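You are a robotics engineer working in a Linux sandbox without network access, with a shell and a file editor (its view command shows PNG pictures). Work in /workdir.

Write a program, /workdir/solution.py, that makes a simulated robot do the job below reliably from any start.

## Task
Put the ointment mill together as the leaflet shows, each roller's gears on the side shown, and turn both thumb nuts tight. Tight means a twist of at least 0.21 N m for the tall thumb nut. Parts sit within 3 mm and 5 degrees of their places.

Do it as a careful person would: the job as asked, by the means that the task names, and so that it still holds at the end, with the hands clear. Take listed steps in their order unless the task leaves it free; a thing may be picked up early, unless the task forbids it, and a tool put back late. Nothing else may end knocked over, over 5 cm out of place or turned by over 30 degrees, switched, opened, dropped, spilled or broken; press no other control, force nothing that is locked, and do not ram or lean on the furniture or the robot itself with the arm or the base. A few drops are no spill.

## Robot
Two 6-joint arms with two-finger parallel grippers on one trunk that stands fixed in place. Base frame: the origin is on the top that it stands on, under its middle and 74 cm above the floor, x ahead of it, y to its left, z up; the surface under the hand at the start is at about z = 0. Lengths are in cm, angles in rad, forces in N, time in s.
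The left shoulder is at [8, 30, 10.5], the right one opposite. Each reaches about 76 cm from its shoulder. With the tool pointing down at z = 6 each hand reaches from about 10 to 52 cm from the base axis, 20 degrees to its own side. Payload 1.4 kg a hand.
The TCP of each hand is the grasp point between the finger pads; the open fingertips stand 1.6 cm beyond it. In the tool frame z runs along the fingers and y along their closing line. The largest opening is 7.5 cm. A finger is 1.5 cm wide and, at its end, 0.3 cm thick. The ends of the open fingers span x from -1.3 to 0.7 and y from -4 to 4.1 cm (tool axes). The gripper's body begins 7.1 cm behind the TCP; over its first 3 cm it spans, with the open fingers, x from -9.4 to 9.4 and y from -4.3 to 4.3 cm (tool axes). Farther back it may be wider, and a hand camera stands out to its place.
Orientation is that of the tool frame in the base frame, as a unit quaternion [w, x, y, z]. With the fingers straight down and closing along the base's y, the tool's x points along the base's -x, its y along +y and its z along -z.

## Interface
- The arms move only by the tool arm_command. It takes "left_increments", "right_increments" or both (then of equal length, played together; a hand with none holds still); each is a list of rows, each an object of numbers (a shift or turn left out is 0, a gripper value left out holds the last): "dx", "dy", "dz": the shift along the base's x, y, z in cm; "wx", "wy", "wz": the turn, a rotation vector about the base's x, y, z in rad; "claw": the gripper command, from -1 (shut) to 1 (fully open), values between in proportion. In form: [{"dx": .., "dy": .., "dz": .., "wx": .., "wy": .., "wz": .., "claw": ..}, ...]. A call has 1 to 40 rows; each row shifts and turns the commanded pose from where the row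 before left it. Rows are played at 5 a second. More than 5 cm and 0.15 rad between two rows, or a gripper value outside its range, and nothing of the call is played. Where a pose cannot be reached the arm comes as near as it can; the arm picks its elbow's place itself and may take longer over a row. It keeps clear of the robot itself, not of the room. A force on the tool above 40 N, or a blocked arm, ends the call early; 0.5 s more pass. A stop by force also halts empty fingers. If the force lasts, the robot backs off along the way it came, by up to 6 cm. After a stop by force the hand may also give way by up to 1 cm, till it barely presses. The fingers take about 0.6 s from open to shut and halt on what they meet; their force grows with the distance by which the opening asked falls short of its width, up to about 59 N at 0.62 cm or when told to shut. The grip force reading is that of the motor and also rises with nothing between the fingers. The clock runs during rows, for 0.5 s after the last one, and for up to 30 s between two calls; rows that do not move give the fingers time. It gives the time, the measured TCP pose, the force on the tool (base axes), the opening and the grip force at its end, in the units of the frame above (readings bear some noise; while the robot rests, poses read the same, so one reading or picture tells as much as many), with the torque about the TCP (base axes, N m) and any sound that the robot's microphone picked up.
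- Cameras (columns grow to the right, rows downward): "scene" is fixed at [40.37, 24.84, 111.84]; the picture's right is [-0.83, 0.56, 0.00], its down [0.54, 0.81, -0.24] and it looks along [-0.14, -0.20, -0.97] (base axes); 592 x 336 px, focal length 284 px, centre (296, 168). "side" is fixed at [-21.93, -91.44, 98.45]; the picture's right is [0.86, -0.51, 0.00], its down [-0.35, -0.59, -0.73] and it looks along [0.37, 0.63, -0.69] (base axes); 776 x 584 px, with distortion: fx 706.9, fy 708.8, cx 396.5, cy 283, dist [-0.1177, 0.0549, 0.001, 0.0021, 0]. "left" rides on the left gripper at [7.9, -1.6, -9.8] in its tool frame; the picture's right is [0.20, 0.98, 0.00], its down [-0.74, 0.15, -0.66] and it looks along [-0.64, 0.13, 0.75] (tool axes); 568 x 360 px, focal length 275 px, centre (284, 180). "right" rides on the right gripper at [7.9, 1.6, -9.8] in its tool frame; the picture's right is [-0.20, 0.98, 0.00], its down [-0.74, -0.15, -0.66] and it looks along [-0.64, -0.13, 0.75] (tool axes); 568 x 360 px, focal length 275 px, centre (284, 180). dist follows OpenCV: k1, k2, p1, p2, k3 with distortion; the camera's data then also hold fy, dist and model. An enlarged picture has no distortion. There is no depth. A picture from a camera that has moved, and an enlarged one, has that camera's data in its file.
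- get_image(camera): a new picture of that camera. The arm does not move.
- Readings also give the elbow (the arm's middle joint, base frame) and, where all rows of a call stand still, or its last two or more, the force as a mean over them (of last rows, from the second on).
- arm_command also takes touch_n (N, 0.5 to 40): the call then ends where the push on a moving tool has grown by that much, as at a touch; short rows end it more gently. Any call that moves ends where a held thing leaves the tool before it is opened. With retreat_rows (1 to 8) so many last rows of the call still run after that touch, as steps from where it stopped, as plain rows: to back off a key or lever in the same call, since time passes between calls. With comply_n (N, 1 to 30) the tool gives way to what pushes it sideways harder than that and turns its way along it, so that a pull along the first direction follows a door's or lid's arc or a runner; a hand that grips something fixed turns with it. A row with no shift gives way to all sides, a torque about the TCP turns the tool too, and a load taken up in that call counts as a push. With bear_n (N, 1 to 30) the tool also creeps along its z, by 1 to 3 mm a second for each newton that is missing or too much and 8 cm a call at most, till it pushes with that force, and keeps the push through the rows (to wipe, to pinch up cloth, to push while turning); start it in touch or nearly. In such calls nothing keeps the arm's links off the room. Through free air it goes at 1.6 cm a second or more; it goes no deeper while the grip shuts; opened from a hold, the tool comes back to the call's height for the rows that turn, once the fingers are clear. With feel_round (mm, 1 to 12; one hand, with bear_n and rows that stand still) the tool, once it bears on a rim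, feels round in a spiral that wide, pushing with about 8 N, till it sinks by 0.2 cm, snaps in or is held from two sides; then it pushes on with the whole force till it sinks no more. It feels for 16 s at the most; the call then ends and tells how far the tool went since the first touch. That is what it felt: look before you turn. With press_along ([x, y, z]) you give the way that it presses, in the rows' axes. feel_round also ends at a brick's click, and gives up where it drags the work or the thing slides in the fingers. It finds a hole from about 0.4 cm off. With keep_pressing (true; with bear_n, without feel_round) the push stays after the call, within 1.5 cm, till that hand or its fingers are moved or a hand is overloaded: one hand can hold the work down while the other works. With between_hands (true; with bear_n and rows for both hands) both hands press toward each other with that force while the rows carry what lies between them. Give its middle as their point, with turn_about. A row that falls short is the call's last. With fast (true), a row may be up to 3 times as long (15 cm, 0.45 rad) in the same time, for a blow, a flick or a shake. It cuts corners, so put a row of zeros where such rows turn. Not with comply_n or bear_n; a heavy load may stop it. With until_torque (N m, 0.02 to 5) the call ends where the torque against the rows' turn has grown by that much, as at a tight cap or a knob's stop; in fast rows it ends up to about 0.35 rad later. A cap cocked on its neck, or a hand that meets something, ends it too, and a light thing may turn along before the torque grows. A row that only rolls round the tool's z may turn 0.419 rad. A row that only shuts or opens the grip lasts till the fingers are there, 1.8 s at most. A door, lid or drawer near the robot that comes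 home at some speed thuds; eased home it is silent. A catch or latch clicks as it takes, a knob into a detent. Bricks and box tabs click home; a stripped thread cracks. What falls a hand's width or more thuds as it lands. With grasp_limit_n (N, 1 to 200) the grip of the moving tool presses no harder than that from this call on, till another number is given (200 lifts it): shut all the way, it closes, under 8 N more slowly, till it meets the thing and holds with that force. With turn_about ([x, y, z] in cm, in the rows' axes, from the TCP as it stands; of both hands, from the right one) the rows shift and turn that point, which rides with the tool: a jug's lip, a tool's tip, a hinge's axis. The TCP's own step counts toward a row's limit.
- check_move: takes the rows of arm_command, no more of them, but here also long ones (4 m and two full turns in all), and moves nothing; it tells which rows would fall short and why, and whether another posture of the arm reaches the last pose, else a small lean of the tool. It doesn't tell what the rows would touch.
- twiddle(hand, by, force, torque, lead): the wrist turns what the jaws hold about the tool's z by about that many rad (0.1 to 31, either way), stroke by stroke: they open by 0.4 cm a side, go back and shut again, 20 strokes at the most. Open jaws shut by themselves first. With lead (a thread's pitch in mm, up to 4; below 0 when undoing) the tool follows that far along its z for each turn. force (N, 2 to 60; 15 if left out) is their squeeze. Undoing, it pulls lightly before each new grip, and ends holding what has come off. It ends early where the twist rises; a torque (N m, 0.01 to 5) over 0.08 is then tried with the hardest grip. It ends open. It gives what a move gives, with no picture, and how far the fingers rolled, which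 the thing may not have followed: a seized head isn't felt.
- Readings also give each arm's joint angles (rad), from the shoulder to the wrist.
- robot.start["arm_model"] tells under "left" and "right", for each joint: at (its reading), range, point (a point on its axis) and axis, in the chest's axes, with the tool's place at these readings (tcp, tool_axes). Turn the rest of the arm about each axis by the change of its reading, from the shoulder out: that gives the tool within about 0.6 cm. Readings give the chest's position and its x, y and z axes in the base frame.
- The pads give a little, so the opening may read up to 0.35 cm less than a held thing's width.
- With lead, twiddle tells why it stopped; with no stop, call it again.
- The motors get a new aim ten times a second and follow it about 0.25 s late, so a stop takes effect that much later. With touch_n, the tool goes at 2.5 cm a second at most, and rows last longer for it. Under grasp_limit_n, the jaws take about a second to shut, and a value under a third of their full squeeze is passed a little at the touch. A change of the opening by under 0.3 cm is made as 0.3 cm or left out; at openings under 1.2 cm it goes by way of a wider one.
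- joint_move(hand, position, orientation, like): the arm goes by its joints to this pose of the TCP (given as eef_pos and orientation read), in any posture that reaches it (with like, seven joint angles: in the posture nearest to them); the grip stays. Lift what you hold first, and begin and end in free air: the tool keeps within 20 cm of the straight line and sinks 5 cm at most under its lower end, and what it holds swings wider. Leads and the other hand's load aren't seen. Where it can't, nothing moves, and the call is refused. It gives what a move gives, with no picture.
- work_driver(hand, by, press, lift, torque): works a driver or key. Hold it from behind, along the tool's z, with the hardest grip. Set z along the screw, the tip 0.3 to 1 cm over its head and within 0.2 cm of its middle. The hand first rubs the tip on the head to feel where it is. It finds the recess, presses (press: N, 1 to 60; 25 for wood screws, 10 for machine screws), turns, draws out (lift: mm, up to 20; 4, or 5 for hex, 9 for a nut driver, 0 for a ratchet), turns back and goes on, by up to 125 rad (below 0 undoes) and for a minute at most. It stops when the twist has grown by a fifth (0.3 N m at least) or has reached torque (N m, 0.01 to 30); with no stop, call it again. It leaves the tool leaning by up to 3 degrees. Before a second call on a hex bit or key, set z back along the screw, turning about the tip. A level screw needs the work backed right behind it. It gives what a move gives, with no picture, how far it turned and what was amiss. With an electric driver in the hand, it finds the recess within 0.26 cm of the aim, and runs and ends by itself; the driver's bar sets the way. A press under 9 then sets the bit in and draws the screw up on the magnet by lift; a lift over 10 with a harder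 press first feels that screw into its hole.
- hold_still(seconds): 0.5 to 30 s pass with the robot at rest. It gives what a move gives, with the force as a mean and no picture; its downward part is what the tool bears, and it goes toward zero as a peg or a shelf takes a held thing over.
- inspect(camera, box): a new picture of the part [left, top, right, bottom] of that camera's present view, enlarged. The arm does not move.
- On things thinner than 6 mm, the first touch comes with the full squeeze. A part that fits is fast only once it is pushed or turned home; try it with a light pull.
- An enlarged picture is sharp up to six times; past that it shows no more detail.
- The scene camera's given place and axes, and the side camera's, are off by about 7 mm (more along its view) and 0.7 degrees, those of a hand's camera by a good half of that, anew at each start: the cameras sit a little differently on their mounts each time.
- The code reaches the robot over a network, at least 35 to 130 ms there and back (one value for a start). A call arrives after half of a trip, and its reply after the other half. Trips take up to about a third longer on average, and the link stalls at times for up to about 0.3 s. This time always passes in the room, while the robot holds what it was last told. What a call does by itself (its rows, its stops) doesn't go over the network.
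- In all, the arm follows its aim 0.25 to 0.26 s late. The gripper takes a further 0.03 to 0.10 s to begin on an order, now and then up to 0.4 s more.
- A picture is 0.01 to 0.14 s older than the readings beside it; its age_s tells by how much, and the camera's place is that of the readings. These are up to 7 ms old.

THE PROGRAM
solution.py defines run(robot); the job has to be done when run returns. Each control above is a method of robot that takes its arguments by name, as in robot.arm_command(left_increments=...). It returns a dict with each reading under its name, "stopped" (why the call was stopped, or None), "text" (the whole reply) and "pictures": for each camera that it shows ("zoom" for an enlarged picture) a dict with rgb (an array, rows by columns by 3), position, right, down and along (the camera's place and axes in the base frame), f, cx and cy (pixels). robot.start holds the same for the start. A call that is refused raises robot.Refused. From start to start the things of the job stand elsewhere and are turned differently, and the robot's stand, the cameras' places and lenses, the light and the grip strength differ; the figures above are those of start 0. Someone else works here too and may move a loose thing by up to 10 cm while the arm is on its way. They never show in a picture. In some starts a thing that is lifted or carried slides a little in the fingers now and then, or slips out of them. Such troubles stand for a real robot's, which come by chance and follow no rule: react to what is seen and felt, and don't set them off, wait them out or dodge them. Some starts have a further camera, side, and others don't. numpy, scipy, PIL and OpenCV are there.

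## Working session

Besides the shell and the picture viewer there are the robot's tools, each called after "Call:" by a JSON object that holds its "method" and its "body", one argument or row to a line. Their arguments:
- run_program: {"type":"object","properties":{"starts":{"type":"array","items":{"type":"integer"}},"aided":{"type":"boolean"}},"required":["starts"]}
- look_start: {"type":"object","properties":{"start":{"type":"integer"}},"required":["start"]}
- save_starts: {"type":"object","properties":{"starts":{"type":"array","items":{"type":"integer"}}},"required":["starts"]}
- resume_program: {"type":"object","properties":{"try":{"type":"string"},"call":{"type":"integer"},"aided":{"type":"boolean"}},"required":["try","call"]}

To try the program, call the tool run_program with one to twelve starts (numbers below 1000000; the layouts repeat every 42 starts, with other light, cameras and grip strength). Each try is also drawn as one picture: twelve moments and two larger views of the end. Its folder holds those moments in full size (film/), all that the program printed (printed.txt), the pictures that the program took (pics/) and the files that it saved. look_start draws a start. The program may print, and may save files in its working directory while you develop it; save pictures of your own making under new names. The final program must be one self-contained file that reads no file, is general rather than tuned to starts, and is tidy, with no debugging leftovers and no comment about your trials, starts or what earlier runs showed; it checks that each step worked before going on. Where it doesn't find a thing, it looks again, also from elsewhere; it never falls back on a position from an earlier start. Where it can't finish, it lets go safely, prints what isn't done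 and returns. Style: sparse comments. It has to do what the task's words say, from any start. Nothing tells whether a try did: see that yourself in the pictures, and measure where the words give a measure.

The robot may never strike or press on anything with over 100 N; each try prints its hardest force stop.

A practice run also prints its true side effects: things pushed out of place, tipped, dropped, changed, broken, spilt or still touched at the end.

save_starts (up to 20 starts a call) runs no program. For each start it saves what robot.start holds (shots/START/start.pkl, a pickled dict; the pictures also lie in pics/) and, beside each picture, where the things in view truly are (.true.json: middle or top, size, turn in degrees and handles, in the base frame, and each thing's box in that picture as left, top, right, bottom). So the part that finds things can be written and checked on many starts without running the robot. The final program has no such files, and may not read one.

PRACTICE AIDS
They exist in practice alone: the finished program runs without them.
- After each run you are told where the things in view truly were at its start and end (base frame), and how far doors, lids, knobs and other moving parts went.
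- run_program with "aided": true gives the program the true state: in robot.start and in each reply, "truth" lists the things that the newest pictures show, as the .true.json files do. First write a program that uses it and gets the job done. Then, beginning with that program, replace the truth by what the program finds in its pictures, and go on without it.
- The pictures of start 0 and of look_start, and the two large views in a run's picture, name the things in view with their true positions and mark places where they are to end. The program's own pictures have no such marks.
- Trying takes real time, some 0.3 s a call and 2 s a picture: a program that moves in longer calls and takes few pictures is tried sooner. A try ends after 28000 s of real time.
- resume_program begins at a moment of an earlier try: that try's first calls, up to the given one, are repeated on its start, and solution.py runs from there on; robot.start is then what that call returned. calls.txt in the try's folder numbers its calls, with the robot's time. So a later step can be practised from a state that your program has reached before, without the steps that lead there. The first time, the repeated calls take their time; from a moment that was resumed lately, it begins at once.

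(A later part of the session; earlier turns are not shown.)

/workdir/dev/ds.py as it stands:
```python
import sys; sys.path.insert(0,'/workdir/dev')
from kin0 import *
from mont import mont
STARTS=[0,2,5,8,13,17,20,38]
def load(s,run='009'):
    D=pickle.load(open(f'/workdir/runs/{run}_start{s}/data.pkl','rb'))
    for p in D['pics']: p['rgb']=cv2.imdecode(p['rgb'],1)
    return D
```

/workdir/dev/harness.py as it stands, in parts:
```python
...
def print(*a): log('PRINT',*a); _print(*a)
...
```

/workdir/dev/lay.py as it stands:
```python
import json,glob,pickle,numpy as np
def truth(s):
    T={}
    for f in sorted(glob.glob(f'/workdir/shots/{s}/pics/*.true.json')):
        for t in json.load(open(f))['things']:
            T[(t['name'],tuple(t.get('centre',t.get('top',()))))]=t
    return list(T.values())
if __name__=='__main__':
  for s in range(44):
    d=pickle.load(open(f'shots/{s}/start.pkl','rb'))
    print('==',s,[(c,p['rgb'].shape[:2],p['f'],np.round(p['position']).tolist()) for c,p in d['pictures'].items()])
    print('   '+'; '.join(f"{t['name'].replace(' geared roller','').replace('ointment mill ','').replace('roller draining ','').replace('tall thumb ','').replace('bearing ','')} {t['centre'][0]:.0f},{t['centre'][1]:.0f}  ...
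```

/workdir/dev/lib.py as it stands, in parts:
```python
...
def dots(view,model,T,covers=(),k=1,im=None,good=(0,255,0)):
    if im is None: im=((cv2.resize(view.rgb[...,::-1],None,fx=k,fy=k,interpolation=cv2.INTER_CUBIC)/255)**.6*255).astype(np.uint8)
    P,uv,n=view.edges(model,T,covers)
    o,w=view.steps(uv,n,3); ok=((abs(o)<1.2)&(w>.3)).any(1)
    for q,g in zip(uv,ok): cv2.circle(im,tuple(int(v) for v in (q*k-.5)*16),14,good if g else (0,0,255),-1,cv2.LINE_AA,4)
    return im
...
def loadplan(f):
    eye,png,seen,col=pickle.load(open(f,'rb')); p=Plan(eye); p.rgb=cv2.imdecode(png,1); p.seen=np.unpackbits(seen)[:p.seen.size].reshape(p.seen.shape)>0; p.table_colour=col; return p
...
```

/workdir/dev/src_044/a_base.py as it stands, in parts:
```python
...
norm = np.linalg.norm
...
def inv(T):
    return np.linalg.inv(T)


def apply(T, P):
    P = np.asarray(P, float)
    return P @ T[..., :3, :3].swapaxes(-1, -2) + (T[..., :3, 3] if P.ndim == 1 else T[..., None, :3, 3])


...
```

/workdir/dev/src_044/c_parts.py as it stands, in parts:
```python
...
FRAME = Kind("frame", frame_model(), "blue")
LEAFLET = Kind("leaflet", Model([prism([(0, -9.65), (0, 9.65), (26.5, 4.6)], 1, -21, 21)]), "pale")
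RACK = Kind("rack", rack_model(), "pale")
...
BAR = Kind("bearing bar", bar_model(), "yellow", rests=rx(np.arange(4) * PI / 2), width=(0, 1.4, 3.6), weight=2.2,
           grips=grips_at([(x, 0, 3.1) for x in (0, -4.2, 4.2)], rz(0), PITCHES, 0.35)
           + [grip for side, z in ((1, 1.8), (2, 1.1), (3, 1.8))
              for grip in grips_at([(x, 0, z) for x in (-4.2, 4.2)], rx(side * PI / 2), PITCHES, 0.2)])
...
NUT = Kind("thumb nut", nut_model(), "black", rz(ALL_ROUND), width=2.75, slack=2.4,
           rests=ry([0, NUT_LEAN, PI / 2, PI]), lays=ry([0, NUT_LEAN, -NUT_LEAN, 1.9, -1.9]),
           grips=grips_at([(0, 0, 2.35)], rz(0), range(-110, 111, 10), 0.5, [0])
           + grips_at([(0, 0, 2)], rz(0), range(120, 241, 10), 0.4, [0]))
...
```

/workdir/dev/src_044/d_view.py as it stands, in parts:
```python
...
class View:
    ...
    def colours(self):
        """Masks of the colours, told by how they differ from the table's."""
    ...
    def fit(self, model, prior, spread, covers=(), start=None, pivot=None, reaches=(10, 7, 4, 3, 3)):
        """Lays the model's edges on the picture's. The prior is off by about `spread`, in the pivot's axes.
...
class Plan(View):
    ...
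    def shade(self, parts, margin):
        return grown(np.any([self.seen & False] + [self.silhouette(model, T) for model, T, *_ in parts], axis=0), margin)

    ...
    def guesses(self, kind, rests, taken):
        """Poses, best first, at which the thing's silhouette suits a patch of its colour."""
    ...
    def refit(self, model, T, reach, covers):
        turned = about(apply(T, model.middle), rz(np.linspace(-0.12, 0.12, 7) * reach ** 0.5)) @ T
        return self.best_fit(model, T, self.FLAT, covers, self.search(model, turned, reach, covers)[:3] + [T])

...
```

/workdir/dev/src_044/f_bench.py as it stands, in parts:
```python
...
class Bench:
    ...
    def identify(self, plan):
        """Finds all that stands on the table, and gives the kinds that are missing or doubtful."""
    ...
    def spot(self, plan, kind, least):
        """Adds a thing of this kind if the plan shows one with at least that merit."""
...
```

View /workdir/dev/m.png

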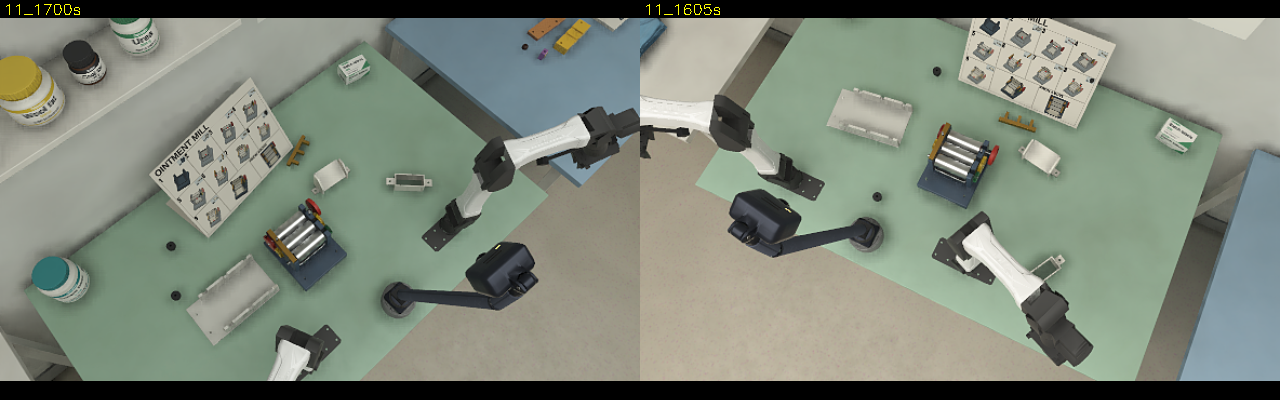

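```bash
cd /workdir && cat dev/harness.py | cut -c1-260; cat dev/t36.py | head -40; cat dev/lib.py | head -30
```

```text
# ================================================================ dev harness
import pickle as _pk, time as _tm, os as _os, glob as _gl, json as _js, traceback as _tb
np.set_printoptions(precision=2,suppress=True,linewidth=200)
_L=open('log.txt','w'); _S=dict(clock=0,calls=0,n=0,truth={},wr=[],bench=None)
CFG=globals().get('CFG',{})
def log(*a): _L.write(f"{_S['clock']:.0f}#{_S['calls']} "+' '.join(' '.join(map(str,a)).split()).replace('[ ','[')+'\n'); _L.flush()
_print=print
def print(*a): log('PRINT',*a); _print(*a)
class _Proxy:
    def __init__(s,r): s._r=r; s.start=r.start; s.Refused=r.Refused
    def __getattr__(s,k):
        f=getattr(s._r,k)
        def g(**kw):
            r=f(**kw); _S['calls']+=1; _S['clock']=r.get('clock',_S['clock']); _S['reply']=r
            if r.get('truth'): _S['truth']=r['truth']
            if r.get('stopped'): log('STOPPED',r['stopped'])
            for key in r:
                if key not in('stopped','text','taken','truth','pictures','clock') and not key.startswith(('left_','right_','chest')) and not key.startswith('stop') and 'joints allow' not in key and 'times;' not in key: log('KEY',key,r[key])
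            return r
        return g
def _wrap(cls,name):
    def deco(f):
        old=getattr(cls,name,None)
        if old: setattr(cls,name,lambda s,*a,**k:f(old,s,*a,**k))
    return deco
def _name(model): return next((k.name for k in (FRAME,RACK,LEAFLET,*LOOSE) if k.model is model),'?')
def _dots(im,view,model,T,covers,k=1,good=(0,255,0)):
    P,uv,n=view.edges(model,T,covers)
    if len(P)<1: return 0
    o,w=view.steps(uv,n,3); ok=((abs(o)<1.2)&(w>.3)).any(1)
    for q,g in zip(uv,ok): cv2.circle(im,tuple(int(v) for v in (q*k-.5)*16),12,good if g else (0,0,255),-1,cv2.LINE_AA,4)
    return len(P)
def _fit(old,s,model,prior,spread,covers=(),*a,**k):
    _S['depth']=_S.get('depth',0)+1
    try: T,share,_=found=old(s,model,prior,spread,covers,*a,**k)
    finally: _S['depth']-=1
    if type(s) is View and not _S['depth']:
        if not hasattr(s,'im'): _S['n']+=1; s.no=_S['n']; s.fits=[]; s.im=((cv2.resize(s.rgb[...,::-1],None,fx=1.5,fy=1.5,interpolation=cv2.INTER_CUBIC)/255)**.7*255).astype(np.uint8)
        n=_dots(s.im,s,model,T,covers,1.5,(0,255,0) if model is FRAME.model else (255,255,0)); cv2.imwrite(f'v{s.no:03d}.jpg',s.im[::-1,::-1])
        m=shift(*apply(prior,model.middle)); d=gap(m,T@inv(prior)@m); kind=next((k for k in LOOSE if k.model is model),None)
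        log(f'  fit v{s.no} {_name(model)} q{share*100:.0f} n{n}',f'p{s.painted(kind,T,covers)*100:.0f}' if kind else '',d[:3],np.round(d[3:]*1e3).astype(int))
        if hasattr(s,'info'):
            C=inv(s.camera); s.fits.append(dict(name=_name(model),prior=C@prior,T=C@T,share=share,covers=[(_name(m),C@X,g) for m,X,g in covers]))
            _pk.dump(dict(s.info,fits=s.fits,png=cv2.imencode('.png',s.rgb)[1],camera=s.camera,colour=s.table_colour),open(f'v{s.no:03d}.pkl','wb'))
    return found
_wrap(View,'fit')(_fit); _wrap(View,'best_fit')(_fit)
@_wrap(Bench,'look')
def _f(old,s,arm,*a,**k):
    v=old(s,arm,*a,**k); v.info=dict(side=arm.side,opening=arm.opening,mount=arm.mount,read=arm.read,truth=_S['truth'],frame=s.frame.T,load=arm.load and arm.load.kind.name); return v
@_wrap(Arm,'trim')
def _f(old,s,goal,points,*a,**k):
    e=lambda:(apply(s.tool,points)-apply(goal,points)).mean(0); e0=e(); n=old(s,goal,points,*a,**k); log('  trim',k,e0,'->',e(),n); return n
@_wrap(Arm,'follow')
def _f(old,s,path,*a,**k):
    old(s,path,*a,**k); log('  follow',s.name[0],len(path),s.tool[:3,3].round(1),'err',(s.tool-s.fk(path[-1]))[:3,3],np.round((s.q-path[-1])*1e3).astype(int),'w',s.opening)
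@_wrap(Arm,'play')
def _f(old,s,aims,*a,**k):
    import sys; b=s.read; a0=s.aim; who=sys._getframe(2).f_code.co_name; loc=sys._getframe(2).f_locals
    try: return old(s,aims,*a,**k)
    finally: _S['wr'].append(dict(t=_S['clock'],arm=s.name,who=who,before=b,aim0=a0,aims=np.array(aims)[-12:],after=s.read,sag=s.sag(s.q),M=s.moment,load=s.load and s.load.kind.name,w=s.load and s.load.kind.weight,hold=s.hold,step=loc.get('step')))
def _yaw(T): return np.degrees(np.arctan2(T[1,0],T[0,0]))
def _cmp(b):
    out=[]
    for t in b.things:
        key={'red roller':'red g','yellow roller':'yellow','green roller':'green'}.get(t.kind.name,t.kind.name)
        tr=[u for u in b.robot.start.get('truth',[]) if key in u['name']]; c=apply(t.T,t.model.middle)
        if tr: u=min(tr,key=lambda u:norm(c-u['centre'])); out.append(f"{key}{(c-u['centre'])[:2].round(1)}{(_yaw(t.T)-u['yaw']+45)%90-45:.0f}")
        else: out.append(f'{key}@{c[:2].round(1)}{_yaw(t.T):.0f}')
    return ' '.join(out)
@_wrap(Bench,'identify')
def _f(old,s,plan,*a,**k):
    t0=_tm.process_time(); r=old(s,plan,*a,**k); im=plan.rgb[...,::-1].copy(); _S['n']+=1
    _pk.dump((plan.eye,cv2.imencode('.png',plan.rgb)[1],np.packbits(plan.seen),plan.table_colour),open(f"plan{_S['n']:03d}.pkl",'wb'))
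    for t in s.things: _dots(im,plan,t.model,t.T,())
    cv2.imwrite(f"v{_S['n']:03d}.jpg",im); log('identify v%d'%_S['n'],f'{_tm.process_time()-t0:.0f}s missing',[k.name for k in r],_cmp(s)); return r
@_wrap(Bench,'route')
def _f(old,s,*a,**k):
    t0=_tm.process_time()
    try: return old(s,*a,**k)
    finally:
        if _tm.process_time()-t0>1: log('  route time',round(_tm.process_time()-t0,1))
@_wrap(Bench,'calibrate')
def _f(old,s):
    m=[a.mount for a in s.arms]; old(s)
    for a,x in zip(s.arms,m): log('calib',np.round(a.offset*1e3),gap(x,a.mount)*[1,1,1,1e3,1e3,1e3])
    log(_cmp(s))
def _key(kind): return {'red roller':'red g','yellow roller':'yellow','green roller':'green'}.get(kind.name,kind.name)
def _true(b,kind,T):
    """truth of the thing (relative to the frame) and the error of T against it"""
    tr=[u for u in _S['truth'] if _key(kind) in u['name']]; fr=[u for u in [*_S['truth'],*b.robot.start.get('truth',[])] if 'frame' in u['name']]
    if not tr or not fr: return ''
    c=apply(T,kind.model.middle)-b.frame.T[:3,3]; o=np.array(fr[0]['centre'])*(1,1,0); u=min(tr,key=lambda u:norm(c+o-u['centre']))
    return f"TRUE {(u['centre']-o).round(1)} yaw {u['yaw']:.0f} tilt {u.get('tilt')} mine-true {(c+o-u['centre']).round(1)} myaw {_yaw(T):.0f} frame {fr[0]['centre'][:2]} {fr[0]['yaw']:.0f}"
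@_wrap(Job,'next_move')
def _f(old,s,thing,*a,**k):
    r=old(s,thing,*a,**k); log('MOVE',thing.kind.name,r[0].name,'grip',r[1][:3,3].round(1),r[1][:3,2],'from',thing.T[:3,3].round(1),'tilt',round(np.degrees(np.arccos(min(1,thing.T[2,2])))),'to',r[2].args[-1][:3,3].round(1),round(r[2].args[-1][2,2],2),getattr(r
@_wrap(Job,'grips')
def _f(old,s,arm,thing,*a,**k):
    r=old(s,arm,thing,*a,**k)
    if len(a)<3 or a[2]<.1: log('  grips',arm.name,np.flatnonzero(np.isfinite(r[0]))[:12])
    return r
@_wrap(Bench,'inspect_load')
def _f(old,s,arm,*a,**k):
    r=old(s,arm,*a,**k); log('  load',(inv(s.frame.T)@arm.tool@arm.hold)[:3,3],_true(s,arm.load.kind,arm.tool@arm.hold),'F',np.round(_S['reply'].get(arm.name+'_ft_force',0))); return r
@_wrap(Job,'check')
def _f(old,s,arm,thing,*a,**k):
    n=_S['n']
    try: return old(s,arm,thing,*a,**k)
    finally: log('CHECK',thing.kind.name,thing.fitted,'looks',_S['n']-n,_true(s,thing.kind,thing.T))
@_wrap(Arm,'claw')
def _f(old,s,*a,**k):
    T=s.tool; old(s,*a,**k); log('  claw',a,s.opening,(s.tool-T)[:3,3])
@_wrap(Arm,'dip')
def _f(old,s,d,*a,**k):
    T=s.tool; old(s,d,*a,**k); log('  dip',round(d,2),(s.tool-T)[:3,3])
@_wrap(Arm,'jiggle')
def _f(old,s,m,*a,**k):
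    T=s.tool; old(s,m,*a,**k); log('  jiggle',np.round(a,2),(s.tool-T)[:3,3],np.round(m*1e3).astype(int))
@_wrap(Job,'withstands')
def _f(old,s,arm,nut):
    c=_S['calls']; r=old(s,arm,nut); log('TWIST',r,_S['calls']-c,arm.moment[2],'z %.2f'%nut.T[2,3],_true(s,NUT,nut.T)[:32]); return r
@_wrap(Bench,'hunt')
def _f(old,s,thing):
    arm=s.arms[int(apply(thing.T,thing.model.middle)[1]<0)]; T0=thing.T; t0=_tm.process_time(); n=_S['n']; _S['hunt']=[]
    try: old(s,thing)
    finally:
        _S['depth']=0; V=_S.pop('hunt')
        _pk.dump(dict(kind=thing.kind.name,T0=T0,T=thing.T,known=[(t.kind.name,t.T) for t in s.known],truth=_S['truth'],side=arm.side,opening=arm.opening,
            views=[(cv2.imencode('.png',v.rgb)[1],v.camera,v.table_colour,[(_name(m),X,g) for m,X,g in c]) for v,c in V]),open(f'hunt{n:03d}.pkl','wb'))
        for v,c in V: v.fit(thing.model,thing.T,[.01]*3+[.001]*3,c)
        log('HUNT',n,thing.kind.name,thing in s.things,f'{_tm.process_time()-t0:.0f}s tilt',round(np.degrees(np.arccos(np.clip(thing.T[2,2],-1,1)))),_true(s,thing.kind,thing.T))
@_wrap(View,'mute')
def _f(old,s,kind,covers): _S['depth']=1; _S['hunt'].append((s,covers)); old(s,kind,covers)
@_wrap(Job,'measure')
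def _f(old,s,*a,**k): _S['found']=old(s,*a,**k); return _S['found']
def _exc(old,s,*a,**k):
    try: return old(s,*a,**k)
    except Trouble: raise
    except Exception: log('EXC',[f'{f.name}:{f.lineno}' for f in _tb.extract_tb(__import__('sys').exc_info()[2]) if f.name not in('_f','<lambda>','_exc')],_tb.format_exc().splitlines()[-1]); raise
for _n in('install','prepare','regroup'): _wrap(Job,_n)(_exc)
@_wrap(Plan,'refit')
def _f(old,s,model,T,reach,*a):
    r=old(s,model,T,reach,*a)
    if reach>1: log('FRAMEFIT',gap(T,r.T),r.share)
    return r
Trouble.__init__=lambda s,m:(Exception.__init__(s,m),log('TROUBLE',m))[0]
class _P(_pk.Pickler):
    def persistent_id(s,o):
        for k,v in _NAMED.items():
            if o is v: return k
        if isinstance(o,type) and globals().get(o.__name__) is o: return 'cls:'+o.__name__
class _U(_pk.Unpickler):
    def persistent_load(s,k): return globals()[k[4:]] if k.startswith('cls:') else _NAMED[k]
_NAMED={k:v for k,v in globals().items() if isinstance(v,Kind)}
_NAMED.update({k+'.m':v.model for k,v in list(_NAMED.items())})
def checkpoint(b,tag):
    keep={k:vars(b.plan).pop(k) for k in('colours','image','slopes','table') if k in vars(b.plan)}
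    _P(open(f"ck_{_S['clock']}.pkl",'wb')).dump((b,b.robot.start,_S['calls'],_S['n'],_S['reply'].get('left_eef_pos'),_S['reply'].get('right_eef_pos'))); vars(b.plan).update(keep)
    log('CHECKPOINT',tag,f'cpu {_tm.process_time():.0f}')
_run=globals().get('run')
def run(robot):
    r=_NAMED['robot']=_Proxy(robot); b=None
    if robot.start.get('clock',1)>0:
        c=robot.start['clock']
        for f in sorted(_gl.glob('/workdir/runs/*/ck_*.pkl'),key=lambda f:abs(float(f.split('ck_')[1][:-4])-c)):
            b,r.start,_S['calls'],_S['n'],pl,pr=_U(open(f,'rb')).load()
            if norm(np.r_[pl,pr]-np.r_[robot.start['left_eef_pos'],robot.start['right_eef_pos']])<.5: break
        log('resumed',f,c); _S['clock']=c; _S['reply']=robot.start
    try: main(r,b)
    except BaseException: log('EXC',[f'{f.name}:{f.lineno}' for f in _tb.extract_tb(__import__('sys').exc_info()[2]) if f.name not in('_f','<lambda>')],_tb.format_exc().splitlines()[-1]); _print(_tb.format_exc()[-100:])
    finally:
        _pk.dump(_S['wr'],open('wr.pkl','wb')); log('END cpu',round(_tm.process_time()),'rss',__import__('resource').getrusage(0).ru_maxrss//1000)
# planner feasibility with an overturned hopper or chute
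exec(open('/workdir/dev/t5.py').read().split("if __name__")[0])
R=np.random.default_rng(int(sys.argv[1])); k=int(sys.argv[2]); N=int(sys.argv[3])
for n in range(N):
    s=int(R.integers(42)); j=fake(bench(s)); seat=SEATS[k]
    if not any(t.kind is seat.kind for t in j.things): continue
    for se in SEATS[:k]:
        th=next((t for t in j.things if t.kind is se.kind and not t.fitted),None)
        if th: th.T=j.frame.T@se.T; th.fitted=True
    th=next(t for t in j.things if t.kind is seat.kind and not t.fitted)
    r=1+n%3 if k==9 else 1+(n%4==3); rest=th.kind.rests[r]
    th.T=th.T@rz(R.normal(0,.2)+PI*R.integers(2)*(k==6))@shift(*-apply(rest,th.model.middle)[:2])@rest; T0=th.T; t0=time.time()
    try: res=attempt(j,seat)
    except Exception as e: res=j.trace+'FAIL'+repr(e)[:40]
    print('F' if 'FAIL' in res else 'o',s,th.kind.name,r,T0[:2,3].round(),res,round(time.time()-t0),flush=True)
import sys,time,glob,pickle; sys.path.insert(0,'/workdir/dev')
from ds import load,STARTS,mont
from lay import truth
for f in sorted(glob.glob('/workdir/src/*.py')): exec(compile(open(f).read(),f,'exec'))
np.set_printoptions(precision=2,suppress=True,linewidth=180)
def dots(view,model,T,covers=(),k=1,im=None,good=(0,255,0)):
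    if im is None: im=((cv2.resize(view.rgb[...,::-1],None,fx=k,fy=k,interpolation=cv2.INTER_CUBIC)/255)**.6*255).astype(np.uint8)
    P,uv,n=view.edges(model,T,covers)
    o,w=view.steps(uv,n,3); ok=((abs(o)<1.2)&(w>.3)).any(1)
    for q,g in zip(uv,ok): cv2.circle(im,tuple(int(v) for v in (q*k-.5)*16),14,good if g else (0,0,255),-1,cv2.LINE_AA,4)
    return im
def toolpose(r,h):
    w,x,y,z=r[h+'_orientation']; return pose(Rotation.from_quat([x,y,z,w]).as_matrix(),r[h+'_eef_pos'])
def loadplan(f):
    eye,png,seen,col=pickle.load(open(f,'rb')); p=Plan(eye); p.rgb=cv2.imdecode(png,1); p.seen=np.unpackbits(seen)[:p.seen.size].reshape(p.seen.shape)>0; p.table_colour=col; return p
KINDS={k.name:k for k in (FRAME,RACK,LEAFLET,*LOOSE)}
def loadview(f):
    d=pickle.load(open(f,'rb')); v=View(cv2.imdecode(d['png'],1),d['camera'],275,(284,180)); v.table_colour=d['colour']; v.d=d; v.file=f
    for x in d['fits']:
        x['covers']=[(KINDS[n].model if n in KINDS else hand_model(d['side'],round(max(d['opening'],0)*5)/5)[1],v.camera@X,g) for n,X,g in x['covers']]
        x['T']=v.camera@x['T']; x['prior']=v.camera@x['prior']
    c=d['fits'][0]['covers']
    if c: v.fingers=v.silhouette(*c[0][:2])
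    return v
```

```bash
cd /workdir && cat > dev/t39.py <<'E'
exec(open('/workdir/dev/lib.py').read())
ims=[]
for d in sys.argv[1:]:
    f=sorted(glob.glob(f'/workdir/runs/{d}/plan*.pkl'))[-1]; p=loadplan(f)
    b=Bench.__new__(Bench); b.things=[];b.known=[];b.frame=None;b.unsteady={BAR,NUT}
    for k in (FRAME,LEAFLET,RACK): b.spot(p,k,0.8)
    print(d,[(t.kind.name,t.T[:3,3].round(1),round(np.degrees(np.arctan2(t.T[1,0],t.T[0,0])))) for t in b.things])
    taken=p.shade([(t.model,t.T) for t in b.things],3); covers=[(t.model,t.T,0) for t in b.things]
    G=p.guesses(BAR,BAR.rests,taken)
    for s,T in G[:8]:
        r=p.refit(BAR.model,p.fit(BAR.model,T,p.FLAT,covers).T,1,covers); print(round(s,2),T[:3,3].round(1),T[2,:3].round(1),round(r.share,2),r.count)
    im=p.rgb[...,::-1].copy(); im[taken]=im[taken]*.6; im2=im.copy(); im2[p.colours['yellow']]=(0,255,255)
    ims+= [im[0:400,400:1000],im2[0:400,400:1000]]
cv2.imwrite('/workdir/dev/m.png',np.vstack([np.hstack(ims[i:i+2]) for i in range(0,len(ims),2)]))
E
OMP_NUM_THREADS=1 python dev/t39.py 045_start386 045_start389; grep -h identify runs/045_start386/log.txt | sed -n '1p;6p;$p' | cut -c1-600;  grep -h identify runs/045_start389/log.txt | sed -n '1p;$p' | cut -c1-600
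```

```text
045_start386 [('leaflet', array([67.4, 10.9,  0. ]), 9), ('rack', array([33.8, 36.6,  0. ]), -1)]
0.56 [35.9 15.3  0. ] [0. 0. 1.] 0.63 170
0.56 [35.9 15.3  0. ] [0. 0. 1.] 0.6 170
0.54 [ 58.2 -11.2   0. ] [0. 0. 1.] 0.56 173
0.54 [ 58.2 -11.2   0. ] [0. 0. 1.] 0.52 173
0.52 [ 56.3 -12.3   0.7] [0. 1. 0.] 0.82 223
0.52 [ 56.3 -12.3   0.7] [ 0. -1. -0.] 0.82 223
0.43 [36.6 14.8  3.6] [ 0.  0. -1.] 0.51 223
0.43 [36.6 14.8  3.6] [ 0.  0. -1.] 0.51 223
045_start389 [('leaflet', array([ 69.1, -22.9,   0. ]), 1), ('rack', array([34.2, 17.5, -0. ]), 8)]
0.63 [35.7 -6.9  0. ] [0. 0. 1.] 0.54 173
0.63 [35.7 -6.9  0. ] [0. 0. 1.] 0.53 173
0.53 [36.6 -6.7  3.6] [ 0.  0. -1.] 0.43 223
0.53 [36.6 -6.7  3.6] [ 0.  0. -1.] 0.45 223
0.52 [ 52.6 -26.5   3.6] [ 0.  0. -1.] 0.75 216
0.52 [ 52.6 -26.5   3.6] [ 0.  0. -1.] 0.75 216
0.5 [ 55.4 -26.2   0.7] [0. 1. 0.] 0.88 191
0.5 [ 55.4 -26.2   0.7] [ 0. -1. -0.] 0.89 191
16#12 identify v1 11s missing [] frame[-1.7 -2. ]-1 leaflet@[63.1 7.1]2 rack[-1.3 -2. ]-0 red g[-1.4 -1.9]-0 yellow[-1.2 -1.9]-0 green[-1.5 -1.9]-0 drip pan[-2.1 -2.3]0 chute[-1.9 -2.3]-1 hopper[-2.3 -2.2]-1 bearing bar[-2.2 -2.6]-1 bearing bar[-2.2 -2.3]-1 thumb nut[-1.3 -2.4]16 thumb nut[-1.1 -2.2]8 other thing@[68.7 -53.7]88 other thing@[70.4 69. ]0
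732#364 identify v83 7s missing ['bearing bar'] frame[0.2 0.4]1 leaflet@[65. 9.6]2 rack[0.5 0.5]-0 drip pan[18.3 18.5]-14 red g[3.1 -24.1]2 yellow[-0.2 -30.7]2 green[-4.3 -15.8]2 chute[-3.8 -1.5]-21 hopper[-0.4 0.3]-1 bearing bar[-0.3 0.1]-1 thumb nut[0.6 0.1]16 thumb nut[0.8 0.3]8 other thing@[60. -15.6]15 other thing@[61.2 -15.7]0 other thing@[61.5 -15.9]135 other thing@[70.6 -51.4]0 other thing@[71. 70.5]19
1680#745 identify v140 4s missing ['bearing bar'] frame[0.2 0.4]1 leaflet@[65. 9.6]2 rack[0.5 0.5]-0 drip pan[18.3 18.5]-14 red g[3.1 -24.1]2 yellow[-0.2 -30.7]2 green[-4.3 -15.8]2 bearing bar[-7.2 44. ]39 chute[-3.8 -1.5]-21 hopper[-0.4 0.3]-1 thumb nut[0.6 0.1]16 thumb nut[0.8 0.3]8 other thing@[60. -15.6]17 other thing@[61.3 -15.9]53 other thing@[68.5 -44.3]72 other thing@[70.6 -51.3]90 other thing@[70.3 70.4]10
18#13 identify v1 10s missing [] frame[-0.8 -0.9]0 leaflet[-0.5 -0.8]0 rack[-1.1 -1.1]1 red g[-1.1 -1.1]1 yellow[-1.1 -1.1]1 green[-1. -1.1]1 drip pan[-1.5 -0.6]1 chute[-0.6 -0.9]0 hopper[-0.4 -1.1]0 bearing bar[-0.4 -1.1]0 bearing bar[-0.4 -0.9]1 thumb nut[-1.2 -0.9]0 thumb nut[-0.9 -1.1]1 other thing@[68.5 -73.5]82 other thing@[71.6 -70.9]38
1585#727 identify v142 6s missing ['bearing bar'] frame[-0.4 -0.5]-1 leaflet[0.4 -0.2]2 rack[-0.8 -0.6]1 drip pan[12. 19.9]20 red g[0.4 -32.1]-8 yellow[-1.9 -38.5]-8 green[-8. -23.5]-8 bearing bar[-24.5 46.9]37 chute[2.1 -0. ]-18 hopper[-0.1 -0.6]0 thumb nut[-0.8 -0.4]-1 thumb nut[-0.6 -0.6]1 bearing bar[-3.3 29.7]45 other thing@[68.3 -73.1]37 other thing@[72.3 -70.9]81
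```

View /workdir/dev/m.png

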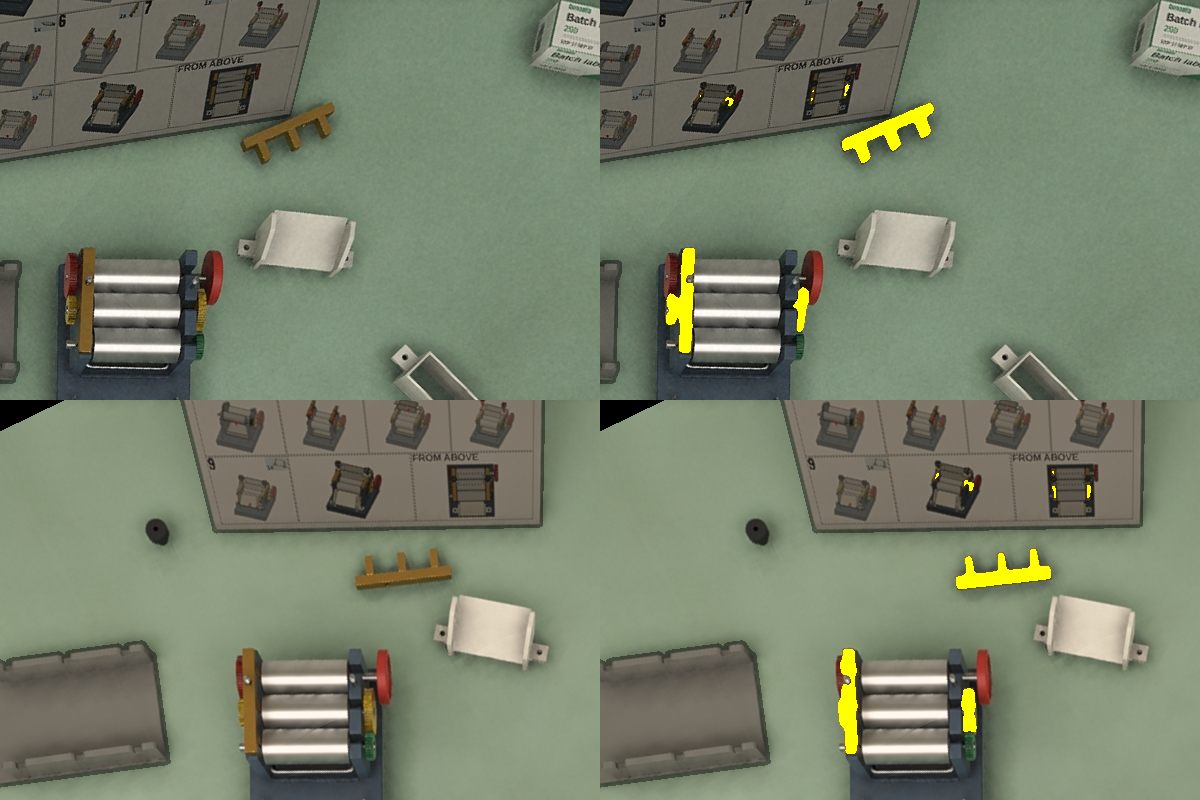

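```bash
cd /workdir && cat > dev/t39.py <<'E'
exec(open('/workdir/dev/lib.py').read())
class _U(pickle.Unpickler):
    def persistent_load(s,k): return globals()[k[4:]] if k.startswith('cls:') else _NAMED.get(k)
_NAMED={k:v for k,v in globals().items() if isinstance(v,Kind)}
_NAMED.update({k+'.m':v.model for k,v in list(_NAMED.items())})
def loadck(d,i=-1):
    return _U(open(sorted(glob.glob(f'/workdir/runs/{d}/ck_*.pkl'),key=lambda f:float(f.split('ck_')[1][:-4]))[i],'rb')).load()[0]
if __name__=='__main__':
  ims=[]
  for d in sys.argv[1:]:
    f=sorted(glob.glob(f'/workdir/runs/{d}/plan*.pkl'))[-1]; p=loadplan(f); b=loadck(d)
    print(b.identify(p),[(t.kind.name,t.T[:3,3].round(1),t.T[2,:3].round(1),round(np.degrees(np.arctan2(t.T[1,0],t.T[0,0])))) for t in b.things if not t.fitted])
    th=[t for t in b.things if t.kind.colour and not(t.kind is BAR and not t.fitted)]
    taken=p.shade([(t.model,t.T) for t in th],3); covers=[(t.model,t.T,0) for t in th]
    G=p.guesses(BAR,BAR.rests,taken)
    for s,T in G[:12]:
        r0=p.fit(BAR.model,T,p.FLAT,covers); r=p.refit(BAR.model,r0.T,1,covers); print(round(s,2),T[:3,3].round(1),T[2,:3].round(1),round(r0.share,2),round(r.share,2),r.count)
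    im=p.rgb[...,::-1].copy(); im[taken]=im[taken]*.6
    for t in b.things: dots(p,t.model,t.T,im=im)
    ims+= [im[0:400,250:950]]
  cv2.imwrite('/workdir/dev/m.png',np.hstack(ims))
E
OMP_NUM_THREADS=1 python dev/t39.py 045_start386 045_start389
```

```text
[<__main__.Kind object at 0x7f141f1b8e50>] [('frame', array([30.6, 10.4, -0. ]), array([-0., -0.,  1.]), 1), ('leaflet', array([65. ,  9.6,  0. ]), array([-0., -0.,  1.]), 2), ('rack', array([33.8, 36.7,  0. ]), array([-0., -0.,  1.]), -1), ('chute', array([ 43.3, -12.2,   0. ]), array([-0., -0.,  1.]), -6), ('hopper', array([ 24.5, -30. ,   0. ]), array([ 0., -0.,  1.]), -45), ('thumb nut', array([59.4, 40.4, -0. ]), array([0., 0., 1.]), 45), ('thumb nut', array([45.8, 48.5, -0. ]), array([ 0., -0.,  1.]), 7), ('other thing', array([ 60. , -15.6,   0. ]), array([0., 0., 1.]), 17), ('other thing', array([ 61.3, -15.9,   0. ]), array([0., 0., 1.]), 53), ('other thing', array([ 68.5, -44.3,   0. ]), array([0., 0., 1.]), 72), ('other thing', array([ 70.6, -51.3,   0. ]), array([0., 0., 1.]), 90), ('other thing', array([70.3, 70.4,  0. ]), array([0., 0., 1.]), 10)]
0.13 [61.4 -9.5  0. ] [0. 0. 1.] 0.41 0.44 52
0.13 [61.4 -9.5  0. ] [0. 0. 1.] 0.41 0.52 72
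0.1 [ 56.4 -12.2   0.7] [0. 1. 0.] 0.79 0.79 151
0.1 [ 56.4 -12.2   0.7] [ 0. -1. -0.] 0.79 0.79 151
0.08 [ 62.4 -11.6   3.6] [ 0.  0. -1.] 0.51 0.61 86
0.08 [ 62.4 -11.6   3.6] [ 0.  0. -1.] 0.51 0.6 86
0.06 [ 64.9 -14.    0.7] [0. 1. 0.] 0.59 0.59 77
0.06 [ 64.9 -14.    0.7] [ 0. -1. -0.] 0.58 0.64 71
0.01 [62.2 -9.4  0.7] [0. 1. 0.] 0.55 0.56 18
0.01 [62.2 -9.4  0.7] [ 0. -1. -0.] 0.53 0.62 62
0.01 [62.5 -9.8  0.7] [0. 1. 0.] 0.52 0.56 64
0.01 [62.5 -9.8  0.7] [ 0. -1. -0.] 0.52 0.58 36
[<__main__.Kind object at 0x7f141f1b8e50>] [('frame', array([ 30. , -15.5,  -0. ]), array([-0., -0.,  1.]), -1), ('leaflet', array([ 63.3, -21.4,   0. ]), array([-0.,  0.,  1.]), -3), ('rack', array([34.3, 17.4, -0. ]), array([-0., -0.,  1.]), 8), ('chute', array([ 44.5, -37.9,   0. ]), array([-0., -0.,  1.]), -11), ('hopper', array([ 12.2, -52.5,   0. ]), array([ 0., -0.,  1.]), 61), ('thumb nut', array([57.8,  4.9, -0. ]), array([0., 0., 1.]), -29), ('thumb nut', array([11.3,  2. , -0. ]), array([-0.,  0.,  1.]), 179), ('bearing bar', array([ 55.5, -26.2,   0.7]), array([-0., -1., -0.]), 97), ('other thing', array([ 68.3, -73.1,   0. ]), array([0., 0., 1.]), 37), ('other thing', array([ 72.3, -70.9,   0. ]), array([0., 0., 1.]), 81)]
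0.22 [ 52.8 -26.8   3.6] [ 0.  0. -1.] 0.75 0.75 213
0.22 [ 52.8 -26.8   3.6] [ 0.  0. -1.] 0.75 0.75 213
0.19 [ 51.9 -27.    0. ] [0. 0. 1.] 0.62 0.63 166
0.19 [ 51.9 -27.    0. ] [0. 0. 1.] 0.62 0.62 166
0.19 [ 55.6 -26.5   0.7] [0. 1. 0.] 0.83 0.84 126
0.19 [ 55.6 -26.5   0.7] [ 0. -1. -0.] 0.86 0.86 126
0.14 [ 55.7 -24.7   0. ] [0. 0. 1.] 0.45 0.48 85
0.14 [ 55.7 -24.7   0. ] [0. 0. 1.] 0.46 0.53 71
0.06 [ 55.3 -26.8   0.7] [0. 1. 0.] 0.47 0.46 80
0.06 [ 55.3 -26.8   0.7] [ 0. -1. -0.] 0.47 0.46 80
0.05 [ 54.9 -18.3   0.7] [0. 1. 0.] 0.39 0.46 82
0.05 [ 54.9 -18.3   0.7] [ 0. -1. -0.] 0.39 0.46 82
```

View /workdir/dev/m.png

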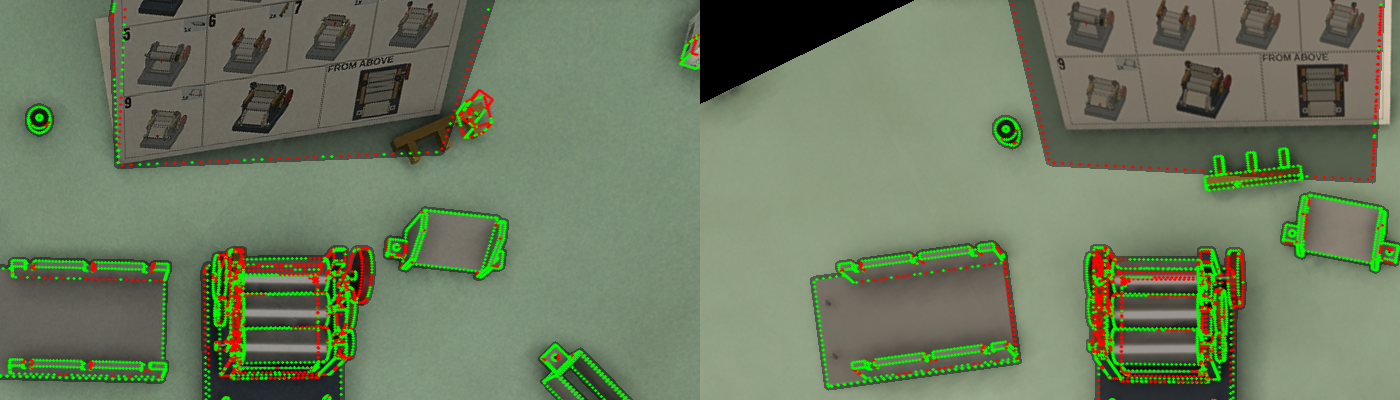

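```bash
cd /workdir && nproc && cat > dev/t40.py <<'E'
__name__='x'
exec(open('/workdir/dev/t39.py').read())
for d in sys.argv[1:]:
    d=d.split('/')[-1]
    try: b=loadck(d,0)
    except Exception as e: continue
    L=next((t for t in b.things if t.kind is LEAFLET),None)
    if not L: print(d,'NO LEAFLET'); continue
    fs=sorted(glob.glob(f'/workdir/runs/{d}/plan*.pkl')); out=[]
    fs=[f for f in fs if int(f[-7:-4])>12][:3] or fs[:1]
    for f in fs:
        p=loadplan(f); T=L.T if int(f[-7:-4])>12 else inv(b.scene_shift)@L.T; r=p.refit(L.model,T,5,[])
        out.append(f'{norm(apply(r.T-T,L.model.corners),axis=1).max():.1f}/{r.share:.2f}')
    print(d,*out)
E
ls -d runs/04[0-5]* runs/03[5-9]* | OMP_NUM_THREADS=1 xargs -P 4 -n 10 python dev/t40.py | sort | column -c 200
```

```text
2bash: column: command not found
```

```bash
cd /workdir && ls -d runs/04[0-5]* runs/03[5-9]* | OMP_NUM_THREADS=1 xargs -P 2 -n 20 python dev/t40.py | sort | sed 's/_start/:/' | paste -sd';'
```

```text
035:302 0.0/0.93 0.0/0.93 0.0/0.93;036:302;038:321 0.0/0.94;038:324 0.0/0.80;038:325 0.0/0.87;038:326 0.0/0.73;038:327 0.0/0.82 0.0/0.82 0.0/0.82;038:328 0.0/0.87;038:329 0.0/0.90 0.0/0.90;038:330 0.0/0.85;038:331 0.0/0.83;038:332 0.0/0.73;038:333 0.0/0.82;038:346 0.0/0.78;039:325 0.0/0.87;039:332 0.0/0.84;039:334 0.0/0.63;039:335 0.0/0.92;039:336 NO LEAFLET;039:337 0.0/0.94;039:338 0.0/0.82;039:339 0.5/0.78;039:340 0.0/0.83;039:341 0.0/0.85;039:342 0.0/0.87 0.0/0.87 0.0/0.87;039:343 0.0/0.68;041:341 0.0/0.85;041:342 0.0/0.88;041:344 0.0/0.78;041:345 0.0/0.77 0.0/0.77;041:347 0.5/0.67;041:348 0.0/0.91;041:349 0.0/0.78;041:350 0.0/0.79;041:351 0.0/0.89;041:352 0.0/0.72;041:353 0.0/0.89 0.0/0.87 0.0/0.87;041:354 0.0/0.90;042:345 0.0/0.77 0.0/0.78;042:347 0.0/0.67;042:355 0.0/0.70 0.0/0.72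;042:356 0.0/0.78;042:357 0.0/0.89;042:358 0.0/0.78;042:359 0.0/0.84;042:360 0.0/0.91;042:361 0.0/0.89;042:362 0.0/0.83;042:363 1.0/0.74;042:364 0.0/0.77;044:377 0.1/0.76 0.1/0.75 0.1/0.78;044:378 0.0/0.87 0.0/0.87 0.0/0.87;044:379 1.4/0.43 1.1/0.45 0.7/0.47;044:380 0.0/0.90 0.0/0.90 0.0/0.90;045:381 0.0/0.84 0.0/0.84 4.1/0.82;045:382 0.0/0.82 0.0/0.83 0.0/0.82;045:383 0.0/0.87 0.0/0.87 0.0/0.87;045:384 0.0/0.91 1.3/0.91 1.3/0.91;045:385 0.0/0.88 3.2/0.89 3.2/0.89;045:386 0.0/0.80 5.3/0.79 5.3/0.79;045:387 0.0/0.77 0.0/0.75 0.0/0.78;045:388 3.0/0.73 3.0/0.73 3.0/0.72;045:389 0.2/0.79 0.1/0.79 0.0/0.80;045:390 0.0/0.86 0.1/0.86 0.1/0.86
```

```bash
cd /workdir && ls runs/045_start388 | grep -v '^v\|^plan\|^ck_' ; cat > dev/t41.py <<'E'
__name__='x'
exec(open('/workdir/dev/t39.py').read())
rows=[]
for d in sys.argv[1:]:
    b=loadck(d,0); L=next((t for t in b.things if t.kind is LEAFLET),None)
    fs=sorted(glob.glob(f'/workdir/runs/{d}/plan*.pkl')); ims=[]
    for f in ([f for f in fs if int(f[-7:-4])<12][-1],fs[-1]):
        p=loadplan(f); im=p.rgb[...,::-1].copy()
        if L: dots(p,L.model,L.T if int(f[-7:-4])>12 else inv(b.scene_shift)@L.T,im=im)
        ims.append(cv2.resize(im[:330,100:1100],None,fx=.7,fy=.7,interpolation=cv2.INTER_AREA))
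    rows.append(np.hstack(ims))
    last=None
    for f in sorted(glob.glob(f'/workdir/runs/{d}/v*.pkl')):
        tr=[u for u in pickle.load(open(f,'rb'))['truth'] if 'leaflet' in u['name']]
        if tr and (last is None or norm(np.array(tr[0]['centre'])-last)>.3): last=np.array(tr[0]['centre']); print(d,f[-8:],last,tr[0]['yaw'])
cv2.imwrite('/workdir/dev/m.png',np.vstack(rows))
E
python dev/t41.py 039_start336 045_start388 045_start385 045_start381 044_start379
```

```text
calls.txt
film
film.png
hunt027.pkl
hunt037.pkl
hunt048.pkl
log.txt
pics
printed.txt
solution.py
wr.pkl
039_start336 v002.pkl [65.1  9.1 13.3] -89.0
045_start388 v005.pkl [65.7 14.3 13.3] -90.0
045_start385 v003.pkl [66.3  5.  13.3] -90.0
045_start385 v075.pkl [69.   5.  13.3] -91.0
045_start381 v004.pkl [66.6  1.9 13.3] -91.0
045_start381 v090.pkl [69.6  1.1 13.3] -92.0
044_start379 v002.pkl [66.3 13.  13.3] -90.0
```

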